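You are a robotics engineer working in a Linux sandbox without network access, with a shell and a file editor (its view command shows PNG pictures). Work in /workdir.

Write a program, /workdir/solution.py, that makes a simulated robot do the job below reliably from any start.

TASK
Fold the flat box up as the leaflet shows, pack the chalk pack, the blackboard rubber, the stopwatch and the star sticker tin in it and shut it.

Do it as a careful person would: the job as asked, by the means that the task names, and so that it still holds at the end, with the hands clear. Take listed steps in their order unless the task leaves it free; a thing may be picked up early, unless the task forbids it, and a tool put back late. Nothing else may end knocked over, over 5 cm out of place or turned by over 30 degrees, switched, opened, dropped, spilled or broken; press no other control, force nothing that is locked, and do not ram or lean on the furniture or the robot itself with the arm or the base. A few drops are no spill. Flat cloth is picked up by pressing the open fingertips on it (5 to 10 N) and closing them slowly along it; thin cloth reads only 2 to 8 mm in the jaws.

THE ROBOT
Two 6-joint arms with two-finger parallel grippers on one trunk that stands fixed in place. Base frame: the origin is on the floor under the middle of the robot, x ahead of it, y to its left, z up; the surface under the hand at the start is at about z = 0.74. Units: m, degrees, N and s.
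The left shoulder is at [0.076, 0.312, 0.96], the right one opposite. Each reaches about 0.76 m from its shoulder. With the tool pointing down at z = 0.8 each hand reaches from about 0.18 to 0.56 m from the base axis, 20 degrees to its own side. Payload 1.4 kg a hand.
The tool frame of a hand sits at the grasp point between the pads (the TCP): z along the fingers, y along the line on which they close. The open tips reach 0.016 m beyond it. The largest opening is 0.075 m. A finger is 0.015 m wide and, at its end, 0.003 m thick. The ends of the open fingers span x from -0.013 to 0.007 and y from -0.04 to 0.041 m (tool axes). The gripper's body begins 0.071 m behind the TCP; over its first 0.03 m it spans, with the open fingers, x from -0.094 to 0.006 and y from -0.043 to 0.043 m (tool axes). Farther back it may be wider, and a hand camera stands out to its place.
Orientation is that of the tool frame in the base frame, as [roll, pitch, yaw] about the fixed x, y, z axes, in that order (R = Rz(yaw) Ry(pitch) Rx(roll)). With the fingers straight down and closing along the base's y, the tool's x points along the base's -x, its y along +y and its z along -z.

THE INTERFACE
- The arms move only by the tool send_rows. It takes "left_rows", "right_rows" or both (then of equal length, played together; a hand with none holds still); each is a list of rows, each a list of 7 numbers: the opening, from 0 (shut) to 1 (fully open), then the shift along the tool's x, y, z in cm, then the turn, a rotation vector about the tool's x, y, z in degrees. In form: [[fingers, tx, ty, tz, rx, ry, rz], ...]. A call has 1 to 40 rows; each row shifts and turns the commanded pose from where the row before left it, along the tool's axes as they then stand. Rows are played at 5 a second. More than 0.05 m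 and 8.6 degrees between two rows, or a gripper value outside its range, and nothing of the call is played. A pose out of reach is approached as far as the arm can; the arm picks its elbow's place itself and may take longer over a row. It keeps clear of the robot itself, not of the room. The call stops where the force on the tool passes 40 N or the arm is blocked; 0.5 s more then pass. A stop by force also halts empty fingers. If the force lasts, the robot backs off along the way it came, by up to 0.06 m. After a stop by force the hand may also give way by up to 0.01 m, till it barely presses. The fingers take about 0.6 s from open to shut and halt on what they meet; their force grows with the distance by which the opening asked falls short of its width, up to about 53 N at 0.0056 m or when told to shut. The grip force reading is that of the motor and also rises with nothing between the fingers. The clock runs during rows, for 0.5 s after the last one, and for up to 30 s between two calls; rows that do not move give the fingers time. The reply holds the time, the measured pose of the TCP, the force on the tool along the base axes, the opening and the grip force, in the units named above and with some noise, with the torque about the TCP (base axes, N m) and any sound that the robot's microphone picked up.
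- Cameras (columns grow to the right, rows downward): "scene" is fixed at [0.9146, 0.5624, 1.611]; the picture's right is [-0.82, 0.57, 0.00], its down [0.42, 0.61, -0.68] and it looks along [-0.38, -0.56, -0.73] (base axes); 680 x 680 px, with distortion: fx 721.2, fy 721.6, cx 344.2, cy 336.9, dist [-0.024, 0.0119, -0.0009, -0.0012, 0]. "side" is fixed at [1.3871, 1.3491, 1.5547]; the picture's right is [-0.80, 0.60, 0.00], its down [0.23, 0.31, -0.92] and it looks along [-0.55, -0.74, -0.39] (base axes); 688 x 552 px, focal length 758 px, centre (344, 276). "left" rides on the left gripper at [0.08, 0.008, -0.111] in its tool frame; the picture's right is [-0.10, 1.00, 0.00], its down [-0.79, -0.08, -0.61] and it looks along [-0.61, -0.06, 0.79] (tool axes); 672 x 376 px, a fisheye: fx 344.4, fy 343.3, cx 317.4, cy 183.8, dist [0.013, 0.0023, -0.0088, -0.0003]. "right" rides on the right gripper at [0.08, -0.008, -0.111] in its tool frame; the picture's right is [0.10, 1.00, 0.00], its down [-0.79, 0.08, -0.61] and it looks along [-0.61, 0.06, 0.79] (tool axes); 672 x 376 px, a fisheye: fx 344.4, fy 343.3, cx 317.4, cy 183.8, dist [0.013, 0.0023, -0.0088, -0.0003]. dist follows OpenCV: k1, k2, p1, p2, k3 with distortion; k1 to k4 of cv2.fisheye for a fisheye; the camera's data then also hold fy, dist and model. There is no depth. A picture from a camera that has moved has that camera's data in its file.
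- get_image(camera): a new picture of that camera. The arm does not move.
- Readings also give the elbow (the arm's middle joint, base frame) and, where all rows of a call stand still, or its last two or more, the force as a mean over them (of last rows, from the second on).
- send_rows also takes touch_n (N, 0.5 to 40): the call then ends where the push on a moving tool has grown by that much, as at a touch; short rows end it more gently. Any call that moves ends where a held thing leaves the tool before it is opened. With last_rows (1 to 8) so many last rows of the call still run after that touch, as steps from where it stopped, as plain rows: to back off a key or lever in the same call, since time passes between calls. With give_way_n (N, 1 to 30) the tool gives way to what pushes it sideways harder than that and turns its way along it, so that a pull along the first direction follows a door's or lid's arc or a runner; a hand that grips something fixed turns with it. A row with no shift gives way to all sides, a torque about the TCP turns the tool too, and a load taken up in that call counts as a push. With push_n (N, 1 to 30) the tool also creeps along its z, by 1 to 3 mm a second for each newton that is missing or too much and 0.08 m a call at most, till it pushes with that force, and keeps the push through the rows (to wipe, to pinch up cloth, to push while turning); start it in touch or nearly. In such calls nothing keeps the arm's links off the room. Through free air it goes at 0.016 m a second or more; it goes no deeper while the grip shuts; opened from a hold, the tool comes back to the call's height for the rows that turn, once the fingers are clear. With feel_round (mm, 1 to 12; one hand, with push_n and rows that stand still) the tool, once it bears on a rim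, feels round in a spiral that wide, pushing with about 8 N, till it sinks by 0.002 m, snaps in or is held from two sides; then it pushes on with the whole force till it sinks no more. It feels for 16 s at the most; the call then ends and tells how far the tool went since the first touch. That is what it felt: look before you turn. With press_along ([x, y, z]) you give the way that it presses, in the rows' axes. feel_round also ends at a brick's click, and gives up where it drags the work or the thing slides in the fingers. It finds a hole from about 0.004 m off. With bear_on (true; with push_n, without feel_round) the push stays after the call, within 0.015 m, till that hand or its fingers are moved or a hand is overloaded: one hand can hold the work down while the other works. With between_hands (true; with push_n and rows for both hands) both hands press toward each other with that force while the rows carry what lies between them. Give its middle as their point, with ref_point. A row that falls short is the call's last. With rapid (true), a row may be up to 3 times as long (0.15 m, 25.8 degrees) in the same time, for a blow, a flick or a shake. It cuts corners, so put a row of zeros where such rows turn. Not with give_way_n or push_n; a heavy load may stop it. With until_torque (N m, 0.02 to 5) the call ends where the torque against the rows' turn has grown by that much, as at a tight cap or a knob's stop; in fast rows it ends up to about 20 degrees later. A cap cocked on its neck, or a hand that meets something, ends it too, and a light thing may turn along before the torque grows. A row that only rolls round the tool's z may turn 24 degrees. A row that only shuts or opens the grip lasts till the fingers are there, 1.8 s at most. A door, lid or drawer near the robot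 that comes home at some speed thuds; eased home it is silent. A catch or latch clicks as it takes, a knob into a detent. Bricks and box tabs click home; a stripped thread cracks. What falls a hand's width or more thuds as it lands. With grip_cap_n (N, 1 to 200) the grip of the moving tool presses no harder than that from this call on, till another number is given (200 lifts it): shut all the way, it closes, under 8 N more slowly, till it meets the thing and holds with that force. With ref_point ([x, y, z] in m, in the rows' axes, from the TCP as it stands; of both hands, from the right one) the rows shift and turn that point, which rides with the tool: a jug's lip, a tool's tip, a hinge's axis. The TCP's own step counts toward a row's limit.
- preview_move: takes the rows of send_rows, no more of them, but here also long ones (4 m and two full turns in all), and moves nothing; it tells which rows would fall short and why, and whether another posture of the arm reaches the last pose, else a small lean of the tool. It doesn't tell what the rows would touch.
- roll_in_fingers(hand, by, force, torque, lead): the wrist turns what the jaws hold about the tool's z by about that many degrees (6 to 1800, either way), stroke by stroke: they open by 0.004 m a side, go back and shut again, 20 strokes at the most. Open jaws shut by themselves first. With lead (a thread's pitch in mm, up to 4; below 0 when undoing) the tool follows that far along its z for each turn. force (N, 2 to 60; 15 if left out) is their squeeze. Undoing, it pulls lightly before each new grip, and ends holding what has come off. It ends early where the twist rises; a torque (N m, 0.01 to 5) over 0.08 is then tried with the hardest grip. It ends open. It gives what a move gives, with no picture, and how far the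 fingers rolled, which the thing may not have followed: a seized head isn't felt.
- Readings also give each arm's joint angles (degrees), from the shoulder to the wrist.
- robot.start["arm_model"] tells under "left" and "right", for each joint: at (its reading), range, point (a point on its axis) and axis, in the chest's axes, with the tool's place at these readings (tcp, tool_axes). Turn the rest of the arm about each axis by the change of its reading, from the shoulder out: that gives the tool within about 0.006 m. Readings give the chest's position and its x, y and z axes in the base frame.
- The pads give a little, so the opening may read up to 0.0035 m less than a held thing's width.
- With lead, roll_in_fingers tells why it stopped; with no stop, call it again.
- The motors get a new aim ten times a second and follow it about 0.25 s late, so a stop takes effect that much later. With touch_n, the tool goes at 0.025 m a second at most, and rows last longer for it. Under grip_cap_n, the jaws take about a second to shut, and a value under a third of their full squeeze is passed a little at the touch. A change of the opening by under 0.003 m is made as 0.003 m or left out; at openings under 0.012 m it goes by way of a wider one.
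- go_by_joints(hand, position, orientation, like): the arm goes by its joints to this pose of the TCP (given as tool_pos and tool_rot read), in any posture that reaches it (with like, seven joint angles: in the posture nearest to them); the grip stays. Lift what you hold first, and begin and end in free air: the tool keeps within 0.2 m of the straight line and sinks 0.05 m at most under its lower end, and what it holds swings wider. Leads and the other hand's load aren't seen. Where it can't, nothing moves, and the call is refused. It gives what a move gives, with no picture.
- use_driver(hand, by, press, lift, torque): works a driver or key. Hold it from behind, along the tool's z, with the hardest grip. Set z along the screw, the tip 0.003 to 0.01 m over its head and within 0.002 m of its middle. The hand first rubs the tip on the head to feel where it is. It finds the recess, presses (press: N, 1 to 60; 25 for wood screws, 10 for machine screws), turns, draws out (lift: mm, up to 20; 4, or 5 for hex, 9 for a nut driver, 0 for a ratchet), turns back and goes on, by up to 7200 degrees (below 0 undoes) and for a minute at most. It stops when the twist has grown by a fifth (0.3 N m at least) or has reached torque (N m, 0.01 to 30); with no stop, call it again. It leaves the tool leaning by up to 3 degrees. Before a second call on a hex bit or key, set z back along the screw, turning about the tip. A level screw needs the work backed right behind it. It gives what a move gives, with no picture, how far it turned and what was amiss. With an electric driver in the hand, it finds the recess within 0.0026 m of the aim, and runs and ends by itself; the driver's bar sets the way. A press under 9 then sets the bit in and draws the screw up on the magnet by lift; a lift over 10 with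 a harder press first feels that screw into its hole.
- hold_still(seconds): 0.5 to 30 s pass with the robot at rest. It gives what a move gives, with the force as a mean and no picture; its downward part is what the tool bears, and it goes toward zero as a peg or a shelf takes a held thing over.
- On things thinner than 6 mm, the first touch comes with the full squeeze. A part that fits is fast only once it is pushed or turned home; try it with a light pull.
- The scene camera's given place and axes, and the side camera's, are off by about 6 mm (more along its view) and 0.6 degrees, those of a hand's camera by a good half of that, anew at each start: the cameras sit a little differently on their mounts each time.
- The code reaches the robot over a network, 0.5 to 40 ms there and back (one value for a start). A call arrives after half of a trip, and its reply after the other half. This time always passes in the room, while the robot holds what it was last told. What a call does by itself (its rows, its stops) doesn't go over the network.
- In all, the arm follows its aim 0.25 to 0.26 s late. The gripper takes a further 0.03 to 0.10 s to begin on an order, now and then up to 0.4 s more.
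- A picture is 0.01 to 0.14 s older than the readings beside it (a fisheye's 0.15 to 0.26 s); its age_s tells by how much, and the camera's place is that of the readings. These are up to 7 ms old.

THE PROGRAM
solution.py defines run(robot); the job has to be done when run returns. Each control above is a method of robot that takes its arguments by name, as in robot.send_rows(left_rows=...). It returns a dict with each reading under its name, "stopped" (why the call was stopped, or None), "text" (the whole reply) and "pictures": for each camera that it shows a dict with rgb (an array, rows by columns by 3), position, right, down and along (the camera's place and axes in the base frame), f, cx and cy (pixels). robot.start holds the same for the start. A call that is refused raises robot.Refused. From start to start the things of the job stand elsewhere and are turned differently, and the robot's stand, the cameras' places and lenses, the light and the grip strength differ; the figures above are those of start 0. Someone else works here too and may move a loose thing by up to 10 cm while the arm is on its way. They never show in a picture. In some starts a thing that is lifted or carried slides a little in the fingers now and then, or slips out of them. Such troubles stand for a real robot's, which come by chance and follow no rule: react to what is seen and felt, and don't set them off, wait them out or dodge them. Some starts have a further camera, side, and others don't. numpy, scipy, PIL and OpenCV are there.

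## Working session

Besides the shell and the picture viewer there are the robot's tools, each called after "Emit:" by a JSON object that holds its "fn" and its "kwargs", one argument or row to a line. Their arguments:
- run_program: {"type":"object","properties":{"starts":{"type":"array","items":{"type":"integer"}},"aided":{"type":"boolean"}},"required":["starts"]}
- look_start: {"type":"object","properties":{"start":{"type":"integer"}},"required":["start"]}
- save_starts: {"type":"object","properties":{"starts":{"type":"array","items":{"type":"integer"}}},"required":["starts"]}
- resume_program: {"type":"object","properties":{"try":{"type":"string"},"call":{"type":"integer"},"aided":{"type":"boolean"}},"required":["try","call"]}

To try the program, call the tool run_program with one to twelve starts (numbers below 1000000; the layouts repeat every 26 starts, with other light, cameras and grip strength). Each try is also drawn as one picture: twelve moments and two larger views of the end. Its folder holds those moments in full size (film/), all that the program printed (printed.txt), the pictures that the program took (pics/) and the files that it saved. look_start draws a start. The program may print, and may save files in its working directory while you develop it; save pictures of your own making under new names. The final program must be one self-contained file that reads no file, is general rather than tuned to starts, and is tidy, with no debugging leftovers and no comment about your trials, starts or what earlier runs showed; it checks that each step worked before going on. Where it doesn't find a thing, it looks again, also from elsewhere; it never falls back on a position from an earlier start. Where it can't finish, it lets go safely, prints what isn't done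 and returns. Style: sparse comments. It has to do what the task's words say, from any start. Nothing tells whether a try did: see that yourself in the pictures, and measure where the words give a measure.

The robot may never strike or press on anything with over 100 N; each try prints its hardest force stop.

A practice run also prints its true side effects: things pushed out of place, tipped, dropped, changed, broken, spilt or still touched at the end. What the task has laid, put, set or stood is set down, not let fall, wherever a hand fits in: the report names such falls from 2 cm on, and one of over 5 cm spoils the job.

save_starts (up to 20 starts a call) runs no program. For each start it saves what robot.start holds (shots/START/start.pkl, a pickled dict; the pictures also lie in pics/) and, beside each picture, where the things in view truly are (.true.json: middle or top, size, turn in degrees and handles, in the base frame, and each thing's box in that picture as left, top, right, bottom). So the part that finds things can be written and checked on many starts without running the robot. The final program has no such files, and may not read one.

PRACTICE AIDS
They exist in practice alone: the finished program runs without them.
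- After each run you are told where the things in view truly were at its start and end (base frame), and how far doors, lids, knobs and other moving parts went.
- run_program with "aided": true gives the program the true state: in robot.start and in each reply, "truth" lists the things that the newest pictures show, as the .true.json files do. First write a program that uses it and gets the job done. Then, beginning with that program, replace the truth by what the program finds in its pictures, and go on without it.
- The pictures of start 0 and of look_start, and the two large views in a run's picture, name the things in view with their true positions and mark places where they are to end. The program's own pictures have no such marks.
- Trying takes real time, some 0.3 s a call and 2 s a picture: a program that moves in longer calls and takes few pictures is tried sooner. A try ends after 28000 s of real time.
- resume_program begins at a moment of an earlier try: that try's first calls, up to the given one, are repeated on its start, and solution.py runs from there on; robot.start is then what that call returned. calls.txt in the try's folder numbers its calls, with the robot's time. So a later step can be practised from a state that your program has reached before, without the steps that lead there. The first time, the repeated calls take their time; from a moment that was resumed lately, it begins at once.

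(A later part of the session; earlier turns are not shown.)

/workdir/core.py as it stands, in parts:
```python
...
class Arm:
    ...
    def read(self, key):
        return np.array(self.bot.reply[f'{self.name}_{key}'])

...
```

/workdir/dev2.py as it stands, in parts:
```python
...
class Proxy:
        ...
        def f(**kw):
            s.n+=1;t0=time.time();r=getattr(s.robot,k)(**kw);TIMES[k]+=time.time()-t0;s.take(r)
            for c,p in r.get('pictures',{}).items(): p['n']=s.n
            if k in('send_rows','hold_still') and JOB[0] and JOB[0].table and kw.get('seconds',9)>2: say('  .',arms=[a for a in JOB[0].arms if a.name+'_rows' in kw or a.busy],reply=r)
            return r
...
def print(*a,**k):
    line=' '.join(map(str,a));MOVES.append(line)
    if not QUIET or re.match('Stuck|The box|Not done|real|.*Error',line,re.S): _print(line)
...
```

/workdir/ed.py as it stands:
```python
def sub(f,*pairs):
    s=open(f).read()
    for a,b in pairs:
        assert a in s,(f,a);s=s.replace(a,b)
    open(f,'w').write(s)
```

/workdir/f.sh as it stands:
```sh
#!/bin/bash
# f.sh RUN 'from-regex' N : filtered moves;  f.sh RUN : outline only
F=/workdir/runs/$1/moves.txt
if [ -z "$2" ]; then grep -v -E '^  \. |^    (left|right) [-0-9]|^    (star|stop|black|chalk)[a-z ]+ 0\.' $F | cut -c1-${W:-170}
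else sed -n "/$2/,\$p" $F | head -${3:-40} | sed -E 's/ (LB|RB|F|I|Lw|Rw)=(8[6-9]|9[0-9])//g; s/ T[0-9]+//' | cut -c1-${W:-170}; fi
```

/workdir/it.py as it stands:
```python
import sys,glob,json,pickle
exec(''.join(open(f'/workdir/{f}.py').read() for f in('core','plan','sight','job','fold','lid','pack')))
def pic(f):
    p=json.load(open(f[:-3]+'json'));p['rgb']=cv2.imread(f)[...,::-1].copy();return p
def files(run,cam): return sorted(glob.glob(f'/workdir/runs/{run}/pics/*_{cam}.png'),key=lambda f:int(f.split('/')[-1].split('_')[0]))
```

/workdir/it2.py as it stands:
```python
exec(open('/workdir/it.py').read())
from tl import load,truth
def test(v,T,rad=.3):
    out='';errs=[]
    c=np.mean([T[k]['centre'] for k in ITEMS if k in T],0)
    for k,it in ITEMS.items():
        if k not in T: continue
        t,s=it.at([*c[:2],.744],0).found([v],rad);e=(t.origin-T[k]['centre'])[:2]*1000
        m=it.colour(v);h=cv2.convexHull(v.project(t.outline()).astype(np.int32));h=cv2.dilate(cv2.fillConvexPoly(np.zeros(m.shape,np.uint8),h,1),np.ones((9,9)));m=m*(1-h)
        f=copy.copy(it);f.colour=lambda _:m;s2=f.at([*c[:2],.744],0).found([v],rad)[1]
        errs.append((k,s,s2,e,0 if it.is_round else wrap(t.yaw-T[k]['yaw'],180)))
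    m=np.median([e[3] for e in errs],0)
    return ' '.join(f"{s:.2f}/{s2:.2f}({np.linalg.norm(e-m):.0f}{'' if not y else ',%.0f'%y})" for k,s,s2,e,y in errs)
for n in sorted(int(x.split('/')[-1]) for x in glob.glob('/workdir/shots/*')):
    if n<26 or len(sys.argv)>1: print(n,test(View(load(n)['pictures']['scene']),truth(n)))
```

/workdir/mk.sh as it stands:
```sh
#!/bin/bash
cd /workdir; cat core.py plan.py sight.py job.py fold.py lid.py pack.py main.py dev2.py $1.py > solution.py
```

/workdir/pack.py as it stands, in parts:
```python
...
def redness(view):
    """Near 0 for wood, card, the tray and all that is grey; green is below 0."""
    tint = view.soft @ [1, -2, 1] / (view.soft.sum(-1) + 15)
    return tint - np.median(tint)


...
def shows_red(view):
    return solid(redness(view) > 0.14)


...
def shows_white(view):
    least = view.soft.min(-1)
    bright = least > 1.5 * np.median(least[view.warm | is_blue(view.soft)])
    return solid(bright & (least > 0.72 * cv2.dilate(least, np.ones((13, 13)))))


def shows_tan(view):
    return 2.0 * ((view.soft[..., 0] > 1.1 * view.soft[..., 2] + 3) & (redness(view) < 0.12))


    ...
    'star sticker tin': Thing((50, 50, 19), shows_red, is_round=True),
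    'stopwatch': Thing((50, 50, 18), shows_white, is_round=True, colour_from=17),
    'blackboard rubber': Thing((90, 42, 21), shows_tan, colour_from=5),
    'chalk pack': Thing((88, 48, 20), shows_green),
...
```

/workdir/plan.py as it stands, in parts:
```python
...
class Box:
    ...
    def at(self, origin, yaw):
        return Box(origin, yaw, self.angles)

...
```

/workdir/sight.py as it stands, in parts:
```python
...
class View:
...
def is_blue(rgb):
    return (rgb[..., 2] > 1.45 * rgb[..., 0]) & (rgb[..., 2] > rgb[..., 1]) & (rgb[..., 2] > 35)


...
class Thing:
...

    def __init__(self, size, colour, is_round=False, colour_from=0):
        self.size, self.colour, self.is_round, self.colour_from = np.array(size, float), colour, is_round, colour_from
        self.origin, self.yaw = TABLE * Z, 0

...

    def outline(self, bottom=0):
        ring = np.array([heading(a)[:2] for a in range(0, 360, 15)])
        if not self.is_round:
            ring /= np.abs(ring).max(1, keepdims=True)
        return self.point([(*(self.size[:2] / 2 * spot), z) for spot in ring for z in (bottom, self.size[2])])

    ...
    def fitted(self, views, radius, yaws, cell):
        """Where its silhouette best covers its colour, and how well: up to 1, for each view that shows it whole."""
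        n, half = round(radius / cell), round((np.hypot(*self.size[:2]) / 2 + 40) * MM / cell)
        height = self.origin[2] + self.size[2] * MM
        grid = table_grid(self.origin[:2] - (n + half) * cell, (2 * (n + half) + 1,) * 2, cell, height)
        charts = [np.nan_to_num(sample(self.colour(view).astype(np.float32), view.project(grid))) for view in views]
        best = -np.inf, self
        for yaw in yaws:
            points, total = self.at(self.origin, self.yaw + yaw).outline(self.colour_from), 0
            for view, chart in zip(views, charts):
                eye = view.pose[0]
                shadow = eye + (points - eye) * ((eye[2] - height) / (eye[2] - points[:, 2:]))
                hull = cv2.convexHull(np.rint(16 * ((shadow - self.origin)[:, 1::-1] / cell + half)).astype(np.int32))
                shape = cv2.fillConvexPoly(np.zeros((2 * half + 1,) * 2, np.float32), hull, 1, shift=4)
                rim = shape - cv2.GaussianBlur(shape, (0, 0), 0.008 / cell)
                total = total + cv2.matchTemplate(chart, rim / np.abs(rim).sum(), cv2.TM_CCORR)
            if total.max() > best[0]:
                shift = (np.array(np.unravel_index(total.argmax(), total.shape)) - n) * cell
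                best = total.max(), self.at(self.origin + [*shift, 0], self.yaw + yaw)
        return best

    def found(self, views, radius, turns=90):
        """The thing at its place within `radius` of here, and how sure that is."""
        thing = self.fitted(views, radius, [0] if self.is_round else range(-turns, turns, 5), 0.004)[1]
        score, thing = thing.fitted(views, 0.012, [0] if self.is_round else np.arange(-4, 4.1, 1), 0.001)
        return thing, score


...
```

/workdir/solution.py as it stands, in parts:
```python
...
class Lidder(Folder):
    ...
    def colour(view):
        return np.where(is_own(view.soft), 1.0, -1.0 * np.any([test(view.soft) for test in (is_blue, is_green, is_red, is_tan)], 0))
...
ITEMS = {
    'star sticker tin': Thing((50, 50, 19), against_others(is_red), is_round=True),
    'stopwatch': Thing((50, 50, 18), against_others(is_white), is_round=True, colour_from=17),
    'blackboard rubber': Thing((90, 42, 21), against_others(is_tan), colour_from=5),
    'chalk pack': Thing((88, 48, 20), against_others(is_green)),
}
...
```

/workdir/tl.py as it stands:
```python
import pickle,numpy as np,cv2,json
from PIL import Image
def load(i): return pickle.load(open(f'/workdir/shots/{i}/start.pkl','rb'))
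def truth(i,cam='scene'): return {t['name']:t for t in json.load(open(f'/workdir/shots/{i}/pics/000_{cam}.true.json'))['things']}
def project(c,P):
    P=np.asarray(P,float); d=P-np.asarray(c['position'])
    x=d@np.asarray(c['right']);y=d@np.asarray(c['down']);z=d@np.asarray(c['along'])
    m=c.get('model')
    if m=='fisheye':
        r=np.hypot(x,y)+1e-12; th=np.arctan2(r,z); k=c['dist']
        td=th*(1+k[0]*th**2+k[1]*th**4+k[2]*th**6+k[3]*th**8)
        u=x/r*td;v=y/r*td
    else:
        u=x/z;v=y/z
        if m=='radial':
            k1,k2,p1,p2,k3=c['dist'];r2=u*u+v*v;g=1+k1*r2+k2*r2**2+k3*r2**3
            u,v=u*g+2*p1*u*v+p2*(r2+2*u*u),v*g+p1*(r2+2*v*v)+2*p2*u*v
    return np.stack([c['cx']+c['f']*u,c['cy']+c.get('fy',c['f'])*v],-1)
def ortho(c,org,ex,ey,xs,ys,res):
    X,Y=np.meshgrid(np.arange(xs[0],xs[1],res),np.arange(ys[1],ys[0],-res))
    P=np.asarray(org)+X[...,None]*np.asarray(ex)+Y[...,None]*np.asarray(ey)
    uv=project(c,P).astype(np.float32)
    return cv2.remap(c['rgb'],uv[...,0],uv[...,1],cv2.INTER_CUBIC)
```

```bash
cd /workdir && export OMP_NUM_THREADS=1 OPENBLAS_NUM_THREADS=1 && cat > it4.py <<'E'
exec(open('/workdir/it.py').read())
from tl import load,truth
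tiles=[];k='stopwatch'
for n in [0,3,8,10,13,24]:
    v=View(load(n)['pictures']['scene']);T=truth(n)
    it=ITEMS[k];t,s=it.at([*T[k]['centre'][:2],.744],0).found([v],.03)
    print(T[k]['size'] if 'size' in T[k] else T[k],s)
    u=v.project(t.origin).astype(int)
    sl=(slice(u[1]-35,u[1]+25),slice(u[0]-30,u[0]+30))
    col=[]
    for im in (v.rgb.astype(np.uint8),np.dstack([it.colour(v)*120]*3).astype(np.uint8)):
        im=cv2.resize(im[sl],None,fx=4,fy=4,interpolation=cv2.INTER_NEAREST)
        for p in v.project(t.outline(it.colour_from)): cv2.circle(im,tuple(((p-[sl[1].start,sl[0].start]+.5)*4).astype(int).tolist()),1,(255,0,0),-1)
        col.append(im)
    tiles.append(np.vstack(col))
cv2.imwrite('/tmp/a.png',np.hstack(tiles)[...,::-1])
E
python it4.py
```

```text
[0.05, 0.058, 0.018] 0.6259809
[0.05, 0.058, 0.018] 0.58337456
[0.05, 0.058, 0.018] 0.5793566
[0.05, 0.058, 0.018] 0.5181748
[0.05, 0.058, 0.018] 0.63060504
[0.05, 0.058, 0.018] 0.54964906
```

View /tmp/a.png

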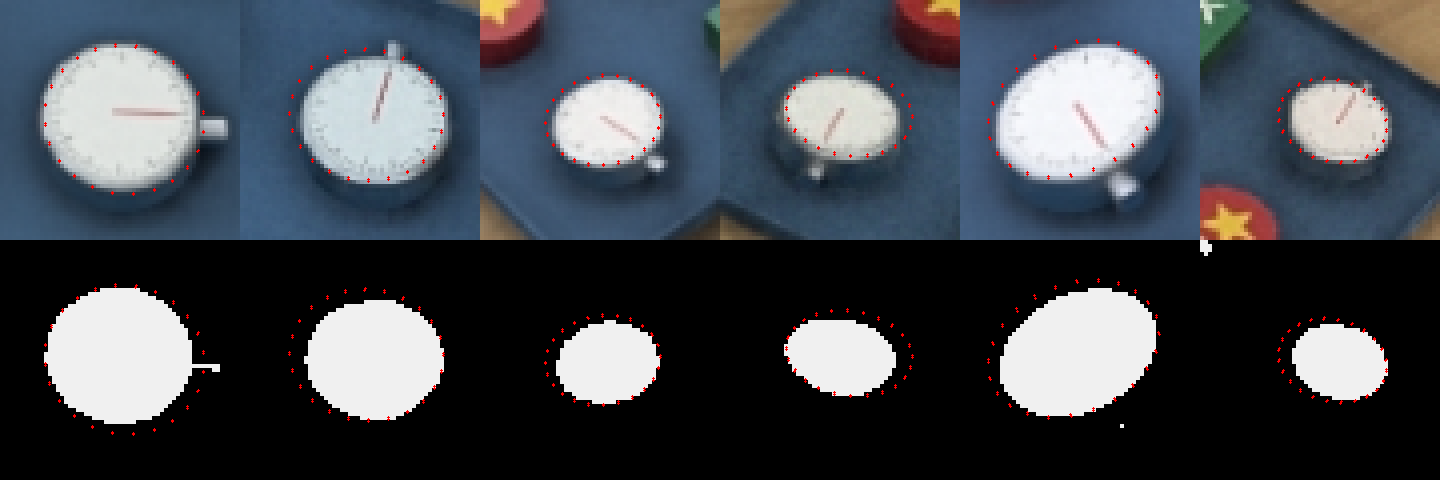

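```bash
cd /workdir && export OMP_NUM_THREADS=1 OPENBLAS_NUM_THREADS=1 && python - <<'E'
from ed import sub
sub('sight.py',("""known by its colour. `origin` is the middle of its underside.\"\"\"""","""known by its colour. `origin` is the middle of its underside.

    `patch` is the coloured part: its share of the width, and the height at which it begins.
    \"\"\""""),
("is_round=False, colour_from=0):","is_round=False, patch=(1, 0)):"),
("self.is_round, self.colour_from = np.array(size, float), colour, is_round, colour_from","self.is_round, self.patch = np.array(size, float), colour, is_round, patch"),
("def outline(self, bottom=0):","def outline(self, share=1, bottom=0):"),
("(*(self.size[:2] / 2 * spot), z)","(*(share * self.size[:2] / 2 * spot), z)"),
(".outline(self.colour_from)",".outline(*self.patch)"))
sub('pack.py',("colour_from=17","patch=(0.92, 18)"),("colour_from=5","patch=(1, 5)"),("least > 0.72 *","least > 0.68 *"))
E
python it2.py | cut -d' ' -f1,3 | paste -sd' '
python - <<'E'
exec(open('/workdir/it.py').read())
fs=files('087_start33','left')+files('087_start34','left')+files('087_start29','left')
for r in ('087_start33','087_start34','087_start29'):
    print(r,[f.split('/')[-1][:-9] for f in files(r,'left')][-25:],[f.split('/')[-1][:-10] for f in files(r,'right')][-12:])
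E
./f.sh 087_start34 | grep -n -i -E 'tin|watch|rubber|chalk' | head -30
```

```text
0 0.91/0.21(2) 1 0.87/0.11(6) 2 0.88/0.03(3) 3 0.85/0.14(6) 4 0.89/0.37(4) 5 0.91/0.33(5) 6 0.88/0.40(5) 7 0.90/0.39(7) 8 0.88/0.37(4) 9 0.90/0.37(3) 10 0.83/0.56(2) 11 0.88/0.41(5) 12 0.90/0.18(2) 13 0.91/0.18(3) 14 0.91/0.06(7) 15 0.92/0.18(2) 16 0.90/0.19(4) 17 0.91/0.20(5) 18 0.87/0.09(5) 19 0.82/0.10(5) 20 0.91/0.16(5) 21 0.89/0.37(4) 22 0.51/0.34(8) 23 0.91/0.18(5) 24 0.85/0.37(7) 25 0.89/0.30(5)
087_start33 ['819', '830', '838', '858', '873', '879', '890', '898', '918', '928', '954', '973', '984', '992', '1003', '1033', '1041', '1052', '1063', '1073', '1095', '1105', '1127', '1139', '1149'] ['986', '1005', '1013', '1035', '1054', '1067', '1086', '1099', '1118', '1133', '1145', '1155']
087_start34 ['747', '755', '775', '787', '813', '826', '837', '867', '882', '888', '899', '912', '924', '935', '948', '960', '971', '984', '996', '1007', '1020', '1032', '1043', '1053', '1098'] ['777', '815', '839', '847', '869', '878', '901', '937', '973', '1009', '1045', '1100']
087_start29 ['883', '896', '908', '919', '932', '944', '955', '967', '990', '1003', '1015', '1026', '1039', '1054', '1067', '1082', '1095', '1110', '1118', '1129', '1142', '1154', '1165', '1175', '1220'] ['866', '885', '921', '957', '992', '1028', '1056', '1084', '1112', '1131', '1167', '1222']
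2:lifting the blank at (323,-166,228)
23:starting the front wall at (353,-102,209)
41:packing the star sticker tin at (359,-86,277)
43:    star sticker tin 16 28
45:packing the stopwatch at (355,-95,247)
46:    stopwatch 13 19
48:packing the blackboard rubber at (356,-96,247)
49:    blackboard rubber 12 19
51:packing the chalk pack at (355,-95,247)
52:    chalk pack 11 0
54:shutting the lid at (354,-95,247)
```

```bash
cd /workdir && export OMP_NUM_THREADS=1 OPENBLAS_NUM_THREADS=1 && cat > it5.py <<'E'
exec(open('/workdir/it.py').read())
tiles=[]
for r,ns in (('087_start34',[882,912,948,984,1020]),('087_start29',[883,919,955,990]),('087_start33',[1073,1095,1105])):
  for n in ns:
    v=View(pic(f'/workdir/runs/{r}/pics/{n}_left.png'))
    eye,ax=v.pose;c=eye+ax[:,2]*(.75-eye[2])/ax[2,2]
    im=v.rgb.astype(np.uint8).copy();out=''
    for k,it in ITEMS.items():
        t,s=it.at([*c[:2],.744],0).found([v],.15);out+=f'{s:.2f} '
        if s>.3:
            for p in v.project(t.outline()): cv2.circle(im,tuple(p.astype(int).tolist()),2,(255,0,255) if s>.45 else (0,255,255),-1)
    print(r,n,out)
    tiles.append(cv2.resize(im,None,fx=.6,fy=.6,interpolation=cv2.INTER_AREA))
cv2.imwrite('/tmp/a.png',np.vstack([np.hstack(tiles[i:i+4]) for i in (0,4,8)])[...,::-1])
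E
python it5.py
```

```text
087_start34 882 0.00 0.00 0.36 0.00 
087_start34 912 0.50 0.01 0.41 0.06 
087_start34 948 0.00 0.84 0.55 0.12 
087_start34 984 0.00 0.13 0.88 0.93 
087_start34 1020 0.00 0.49 0.61 0.91 
087_start29 883 0.00 0.00 0.45 0.00 
087_start29 919 0.39 0.50 0.37 0.04 
087_start29 955 0.50 0.92 0.44 0.05 
087_start29 990 0.00 0.33 0.58 0.13 
087_start33 1073 0.00 0.37 0.39 0.00 
087_start33 1095 0.48 0.56 0.70 0.83 
087_start33 1105 0.00 0.39 0.49 0.00 
```

View /tmp/a.png

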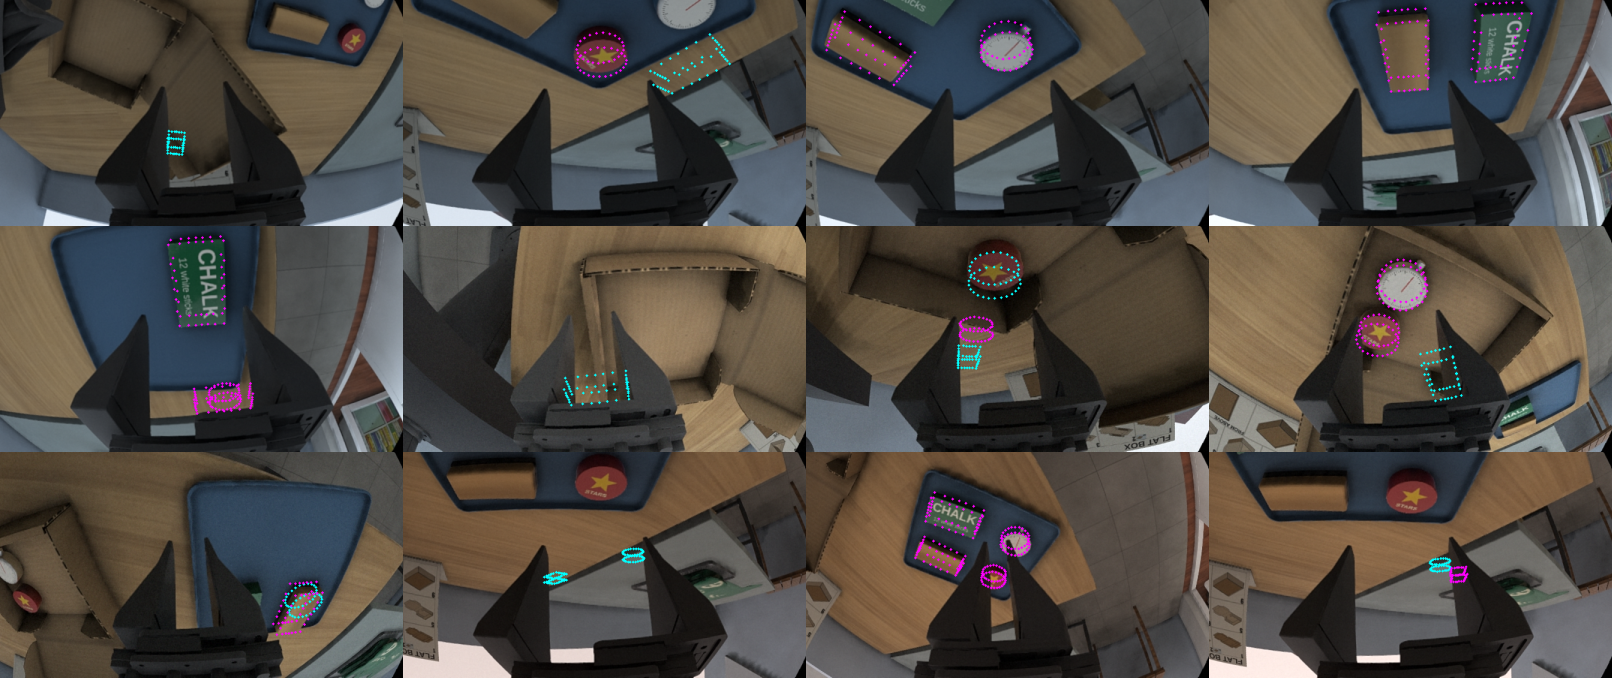

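```bash
cd /workdir && export OMP_NUM_THREADS=1 OPENBLAS_NUM_THREADS=1 && cat > it6.py <<'E'
exec(open('/workdir/it.py').read())
tiles=[]
for r,n,u in (('087_start34',912,(330,85)),('087_start29',919,(315,65)),('087_start29',955,(280,180)),('087_start33',1073,(330,55)),('087_start33',1095,(310,210))):
    v=View(pic(f'/workdir/runs/{r}/pics/{n}_left.png'))
    sl=(slice(max(u[1]-60,0),max(u[1]-60,0)+120),slice(u[0]-70,u[0]+70))
    rd=redness(v);print(np.median(v.soft @ [1, -2, 1] / (v.soft.sum(-1) + 15)).round(2),[ (v.soft[y,u[0]+25].round().tolist(),rd[y,u[0]+25].round(2)) for y in (u[1]-30,u[1]+10)])
    tiles.append(np.vstack([cv2.resize(np.clip(im[sl],0,255).astype(np.uint8),None,fx=2,fy=2) for im in (v.rgb*1.6,np.dstack([rd*600+60]*3),np.dstack([shows_red(v)*120]*3))]))
cv2.imwrite('/tmp/a.png',np.hstack(tiles)[...,::-1])
E
python it6.py
```

```text
-0.01 [([27.0, 8.0, 13.0], np.float64(0.4)), ([103.0, 52.0, 56.0], np.float64(0.25))]
-0.02 [([50.0, 20.0, 14.0], np.float64(0.26)), ([93.0, 47.0, 48.0], np.float64(0.24))]
-0.02 [([44.0, 30.0, 23.0], np.float64(0.07)), ([134.0, 69.0, 71.0], np.float64(0.25))]
0.01 [([44.0, 14.0, 15.0], np.float64(0.35)), ([110.0, 49.0, 47.0], np.float64(0.26))]
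0.01 [([33.0, 36.0, 42.0], np.float64(0.02)), ([44.0, 51.0, 62.0], np.float64(0.01))]
```

View /tmp/a.png

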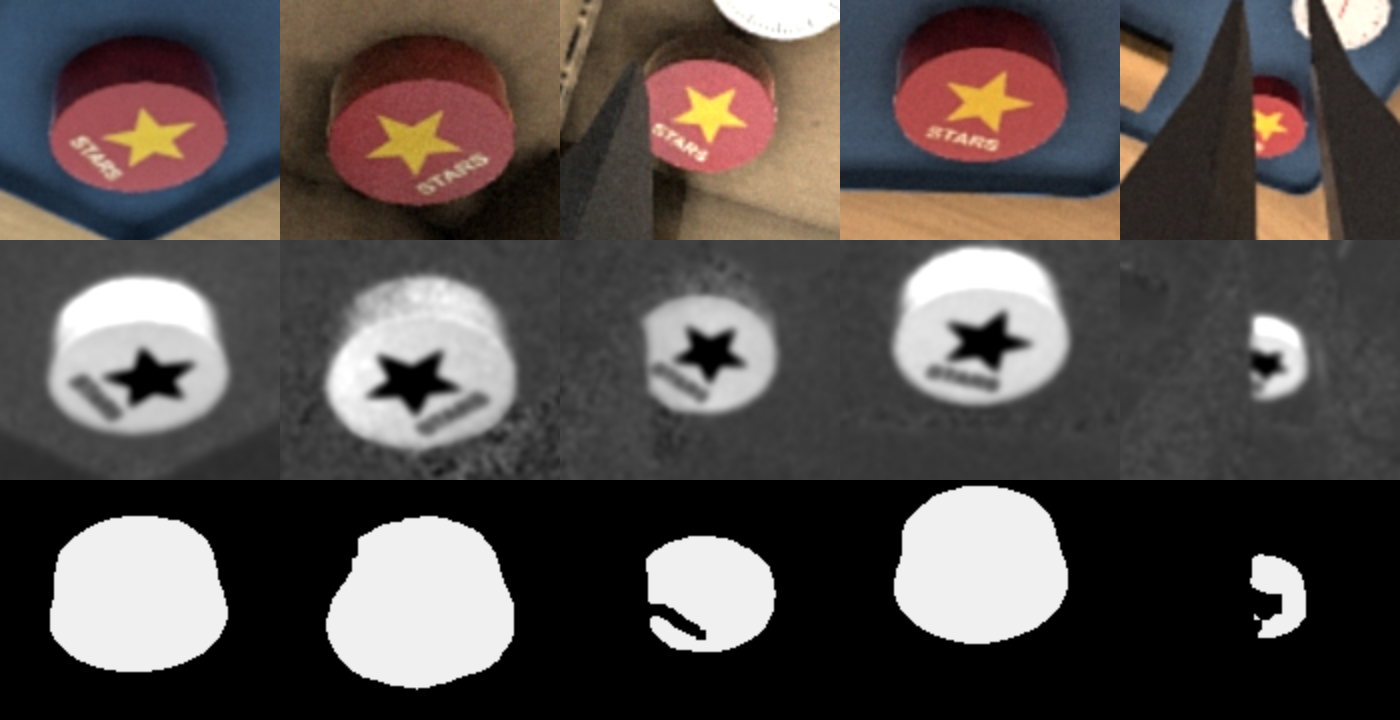

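```bash
cd /workdir && export OMP_NUM_THREADS=1 OPENBLAS_NUM_THREADS=1 && cat > it7.py <<'E'
exec(open('/workdir/it.py').read())
def stands_out(view):
    red=np.log(view.soft[...,0]+10)
    tan=(view.soft[..., 0] > 1.1 * view.soft[..., 2] + 3) & (redness(view) < 0.12)
    rise=red-cv2.erode(red,np.ones((13,13)))
    return 2.0*tan*np.clip((red-cv2.GaussianBlur(red,(0,0),12))/0.15,-1,1)*.5+tan*1.0
tiles=[]
for r in ('087_start34','087_start29','087_start28','087_start38'):
  for cam,k in (('scene',-3),('left',-3)):
    f=files(r,cam)[k];v=View(pic(f))
    im=v.rgb.astype(np.uint8).copy()
    if cam=='scene':
        u=v.project(np.array([.35,-.09,.74])).astype(int);sl=(slice(max(u[1]-110,0),max(u[1]-110,0)+220),slice(u[0]-130,u[0]+130));z=1.5
    else: sl=(slice(0,376),slice(110,555));z=330/376
    tiles.append(np.vstack([cv2.resize(np.clip(x[sl],0,255).astype(np.uint8),(390,330)) for x in (v.rgb,np.dstack([stands_out(v)*120]*3))]))
cv2.imwrite('/tmp/a.png',np.vstack([np.hstack(tiles[:4]),np.hstack(tiles[4:])[:330]])[...,::-1])
E
python it7.py
```

```text
(no output)
```

View /tmp/a.png

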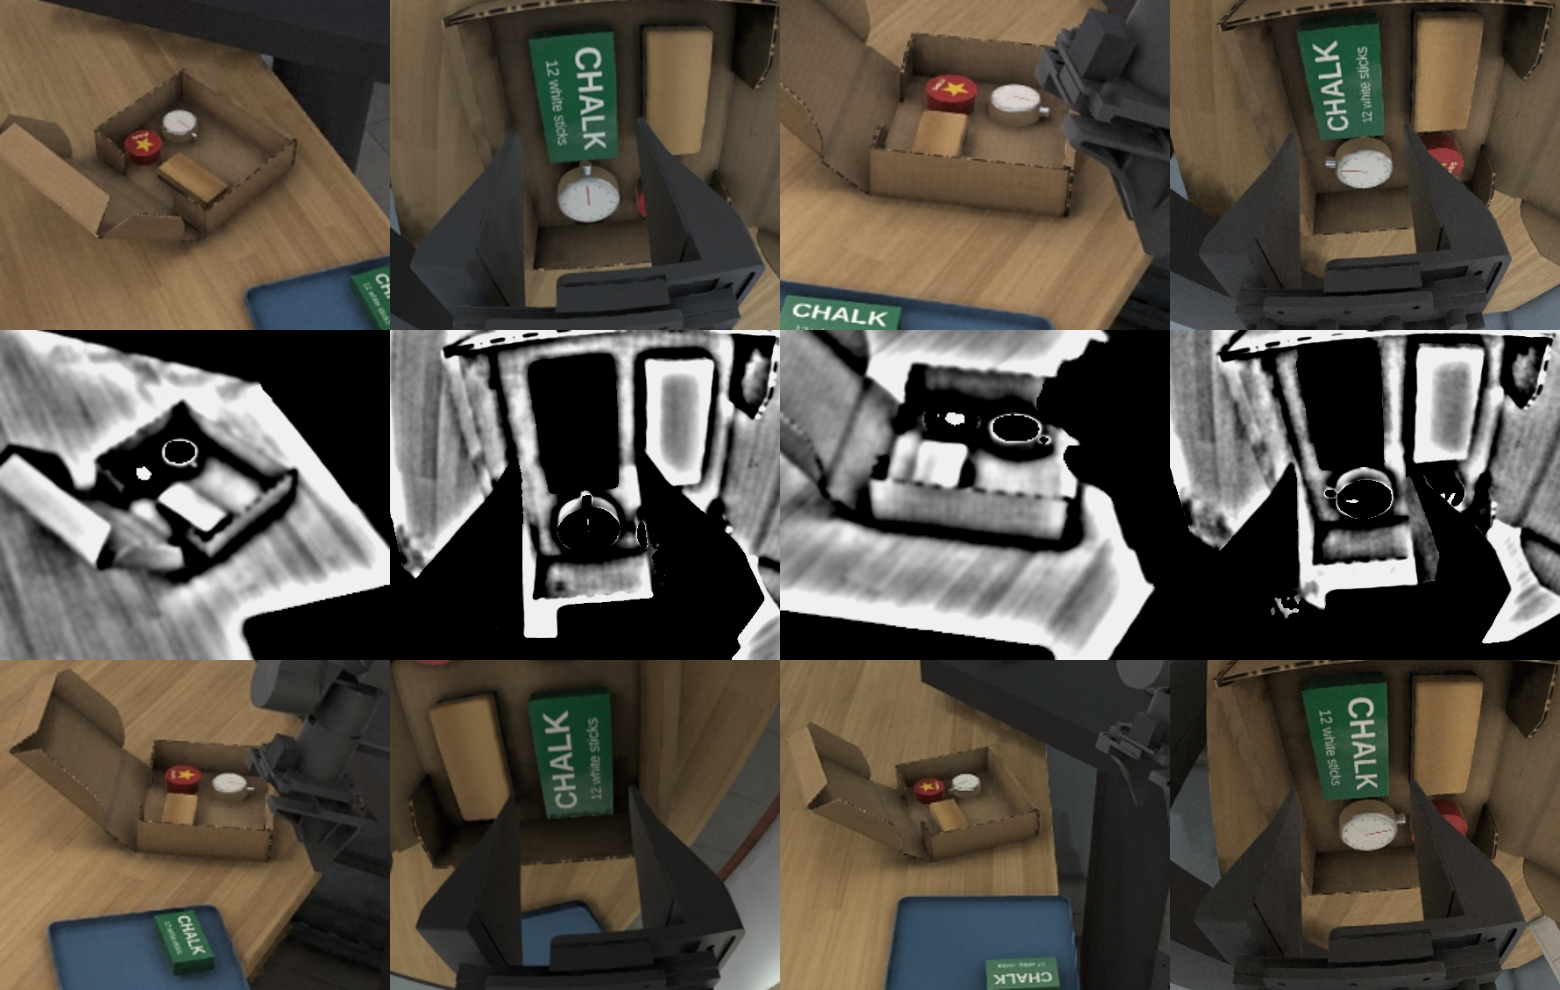

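```bash
cd /workdir && export OMP_NUM_THREADS=1 OPENBLAS_NUM_THREADS=1 && python - <<'E'
from ed import sub
sub('pack.py',("""    return 2.0 * ((view.soft[..., 0] > 1.1 * view.soft[..., 2] + 3) & (redness(view) < 0.12))
""","""    \"\"\"Wood that is brighter than the tray, the table or the shadows beside it. Grey tells nothing.\"\"\"
    tan, red = view.warm & (np.abs(redness(view)) < 0.12), np.log(view.soft[..., 0] + 10)
    known = 1.0 * (tan | is_blue(view.soft))
    usual = cv2.GaussianBlur(red * known, (0, 0), 14) / (cv2.GaussianBlur(known, (0, 0), 14) + 1e-6)
    return np.where(known, tan * np.clip(1 + (red - usual) / 0.07, 0, 2), 1)
"""),("patch=(1, 5)","patch=(1, 20)"))
E
python it2.py | cut -d' ' -f1,4 | paste -sd' '
cat > it8.py <<'E'
exec(open('/workdir/it.py').read())
tiles=[];it=ITEMS['blackboard rubber']
for r in ('087_start34','087_start29','087_start28','087_start38'):
  for cam,k in (('scene',-3),('left',-3)):
    f=files(r,cam)[k];v=View(pic(f))
    im=np.dstack([it.colour(v)*120]*3).astype(np.uint8)
    t,s=it.at([.35,-.09,.743],0).found([v],.2);print(r,cam,round(s,2))
    for p in v.project(t.outline()): cv2.circle(im,tuple(p.astype(int).tolist()),2,(255,0,255),-1)
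    if cam=='scene':
        u=v.project(np.array([.35,-.09,.74])).astype(int);sl=(slice(max(u[1]-110,0),max(u[1]-110,0)+220),slice(u[0]-130,u[0]+130))
    else: sl=(slice(0,376),slice(110,555))
    tiles.append(cv2.resize(im[sl],(330,280)))
cv2.imwrite('/tmp/a.png',np.vstack([np.hstack(tiles[:4]),np.hstack(tiles[4:])])[...,::-1])
E
python it8.py; python it5.py | cut -d' ' -f2,5 | paste -sd' '; python it8.py >/dev/null
```

```text
0 0.70/0.29(2,1) 1 0.72/0.38(1) 2 0.71/0.44(2) 3 0.71/0.34(1,-1) 4 0.70/0.41(2,1) 5 0.69/0.44(4) 6 0.69/0.35(2,-1) 7 0.69/0.50(3,-1) 8 0.64/0.51(5) 9 0.64/0.57(6) 10 0.64/0.35(7,2) 11 0.66/0.35(1,-1) 12 0.70/0.34(3) 13 0.71/0.40(4,-1) 14 0.68/0.39(6,-1) 15 0.72/0.45(3) 16 0.70/0.39(2) 17 0.73/0.41(3,1) 18 0.62/0.40(5,1) 19 0.67/0.36(2) 20 0.68/0.43(2) 21 0.63/0.38(3,1) 22 0.41/0.46(201,-30) 23 0.71/0.34(3) 24 0.65/0.35(1,-1) 25 0.71/0.45(2)
087_start34 scene 0.58
087_start34 left 0.58
087_start29 scene 0.41
087_start29 left 0.37
087_start28 scene 0.39
087_start28 left 0.47
087_start38 scene 0.5
087_start38 left 0.66
882 0.35 912 0.30 948 0.77 984 0.82 1020 0.33 883 0.40 919 0.38 955 0.42 990 0.56 1073 0.41 1095 0.61 1105 0.34
```

View /tmp/a.png

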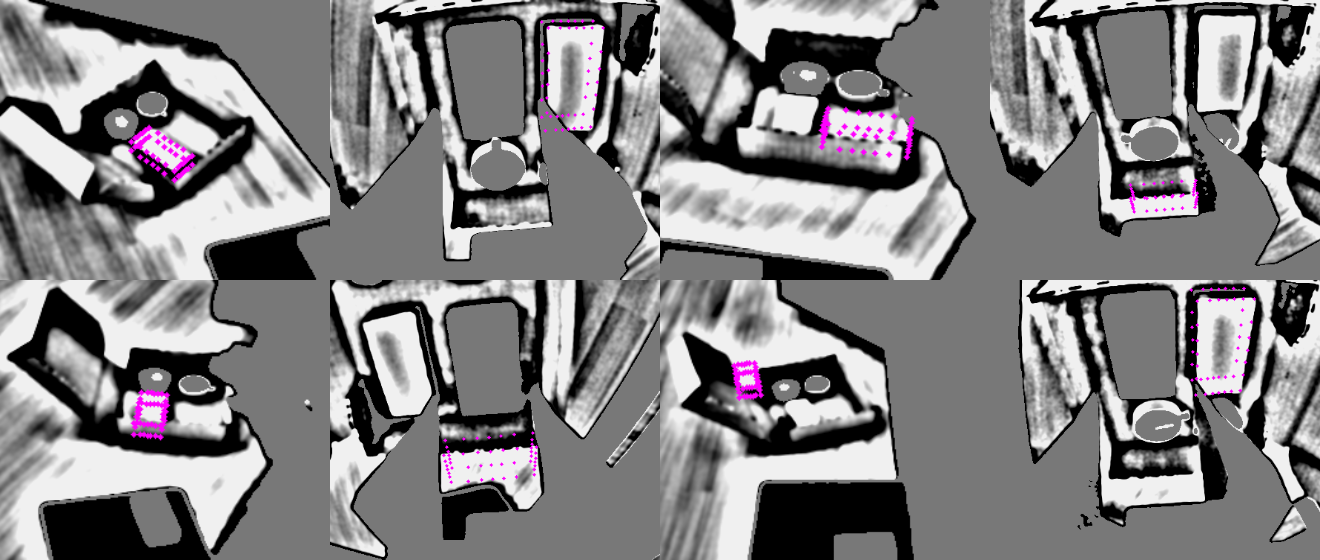

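```bash
cd /workdir && export OMP_NUM_THREADS=1 OPENBLAS_NUM_THREADS=1 && cat > it9.py <<'E'
exec(open('/workdir/it.py').read())
from tl import load,truth
k='blackboard rubber';it=ITEMS[k]
V=[(View(load(n)['pictures']['scene']),truth(n)) for n in range(26) if n!=22]
ref=[ (ITEMS['star sticker tin'].at([*T['star sticker tin']['centre'][:2],.744],0).found([v],.03)[0].origin-T['star sticker tin']['centre'])[:2] for v,T in V]
for h in (7,11,15,19):
    it.patch=(1,h);S=[];E=[]
    for (v,T),r in zip(V,ref):
        t,s=it.at([*T[k]['centre'][:2],.744],0).found([v],.03);S.append(s);E.append(np.linalg.norm((t.origin-T[k]['centre'])[:2]-r)*1000)
    print(h,np.percentile(S,[0,50,100]).round(2),np.percentile(E,[50,90,100]).round(1))
E
python it9.py
```

```text
7 [0.49 0.61 0.71] [4.1 6.  6.4]
11 [0.55 0.64 0.72] [2.2 4.2 7.1]
15 [0.61 0.68 0.72] [2.2 3.4 5. ]
19 [0.64 0.69 0.73] [3.6 5.1 6.7]
```

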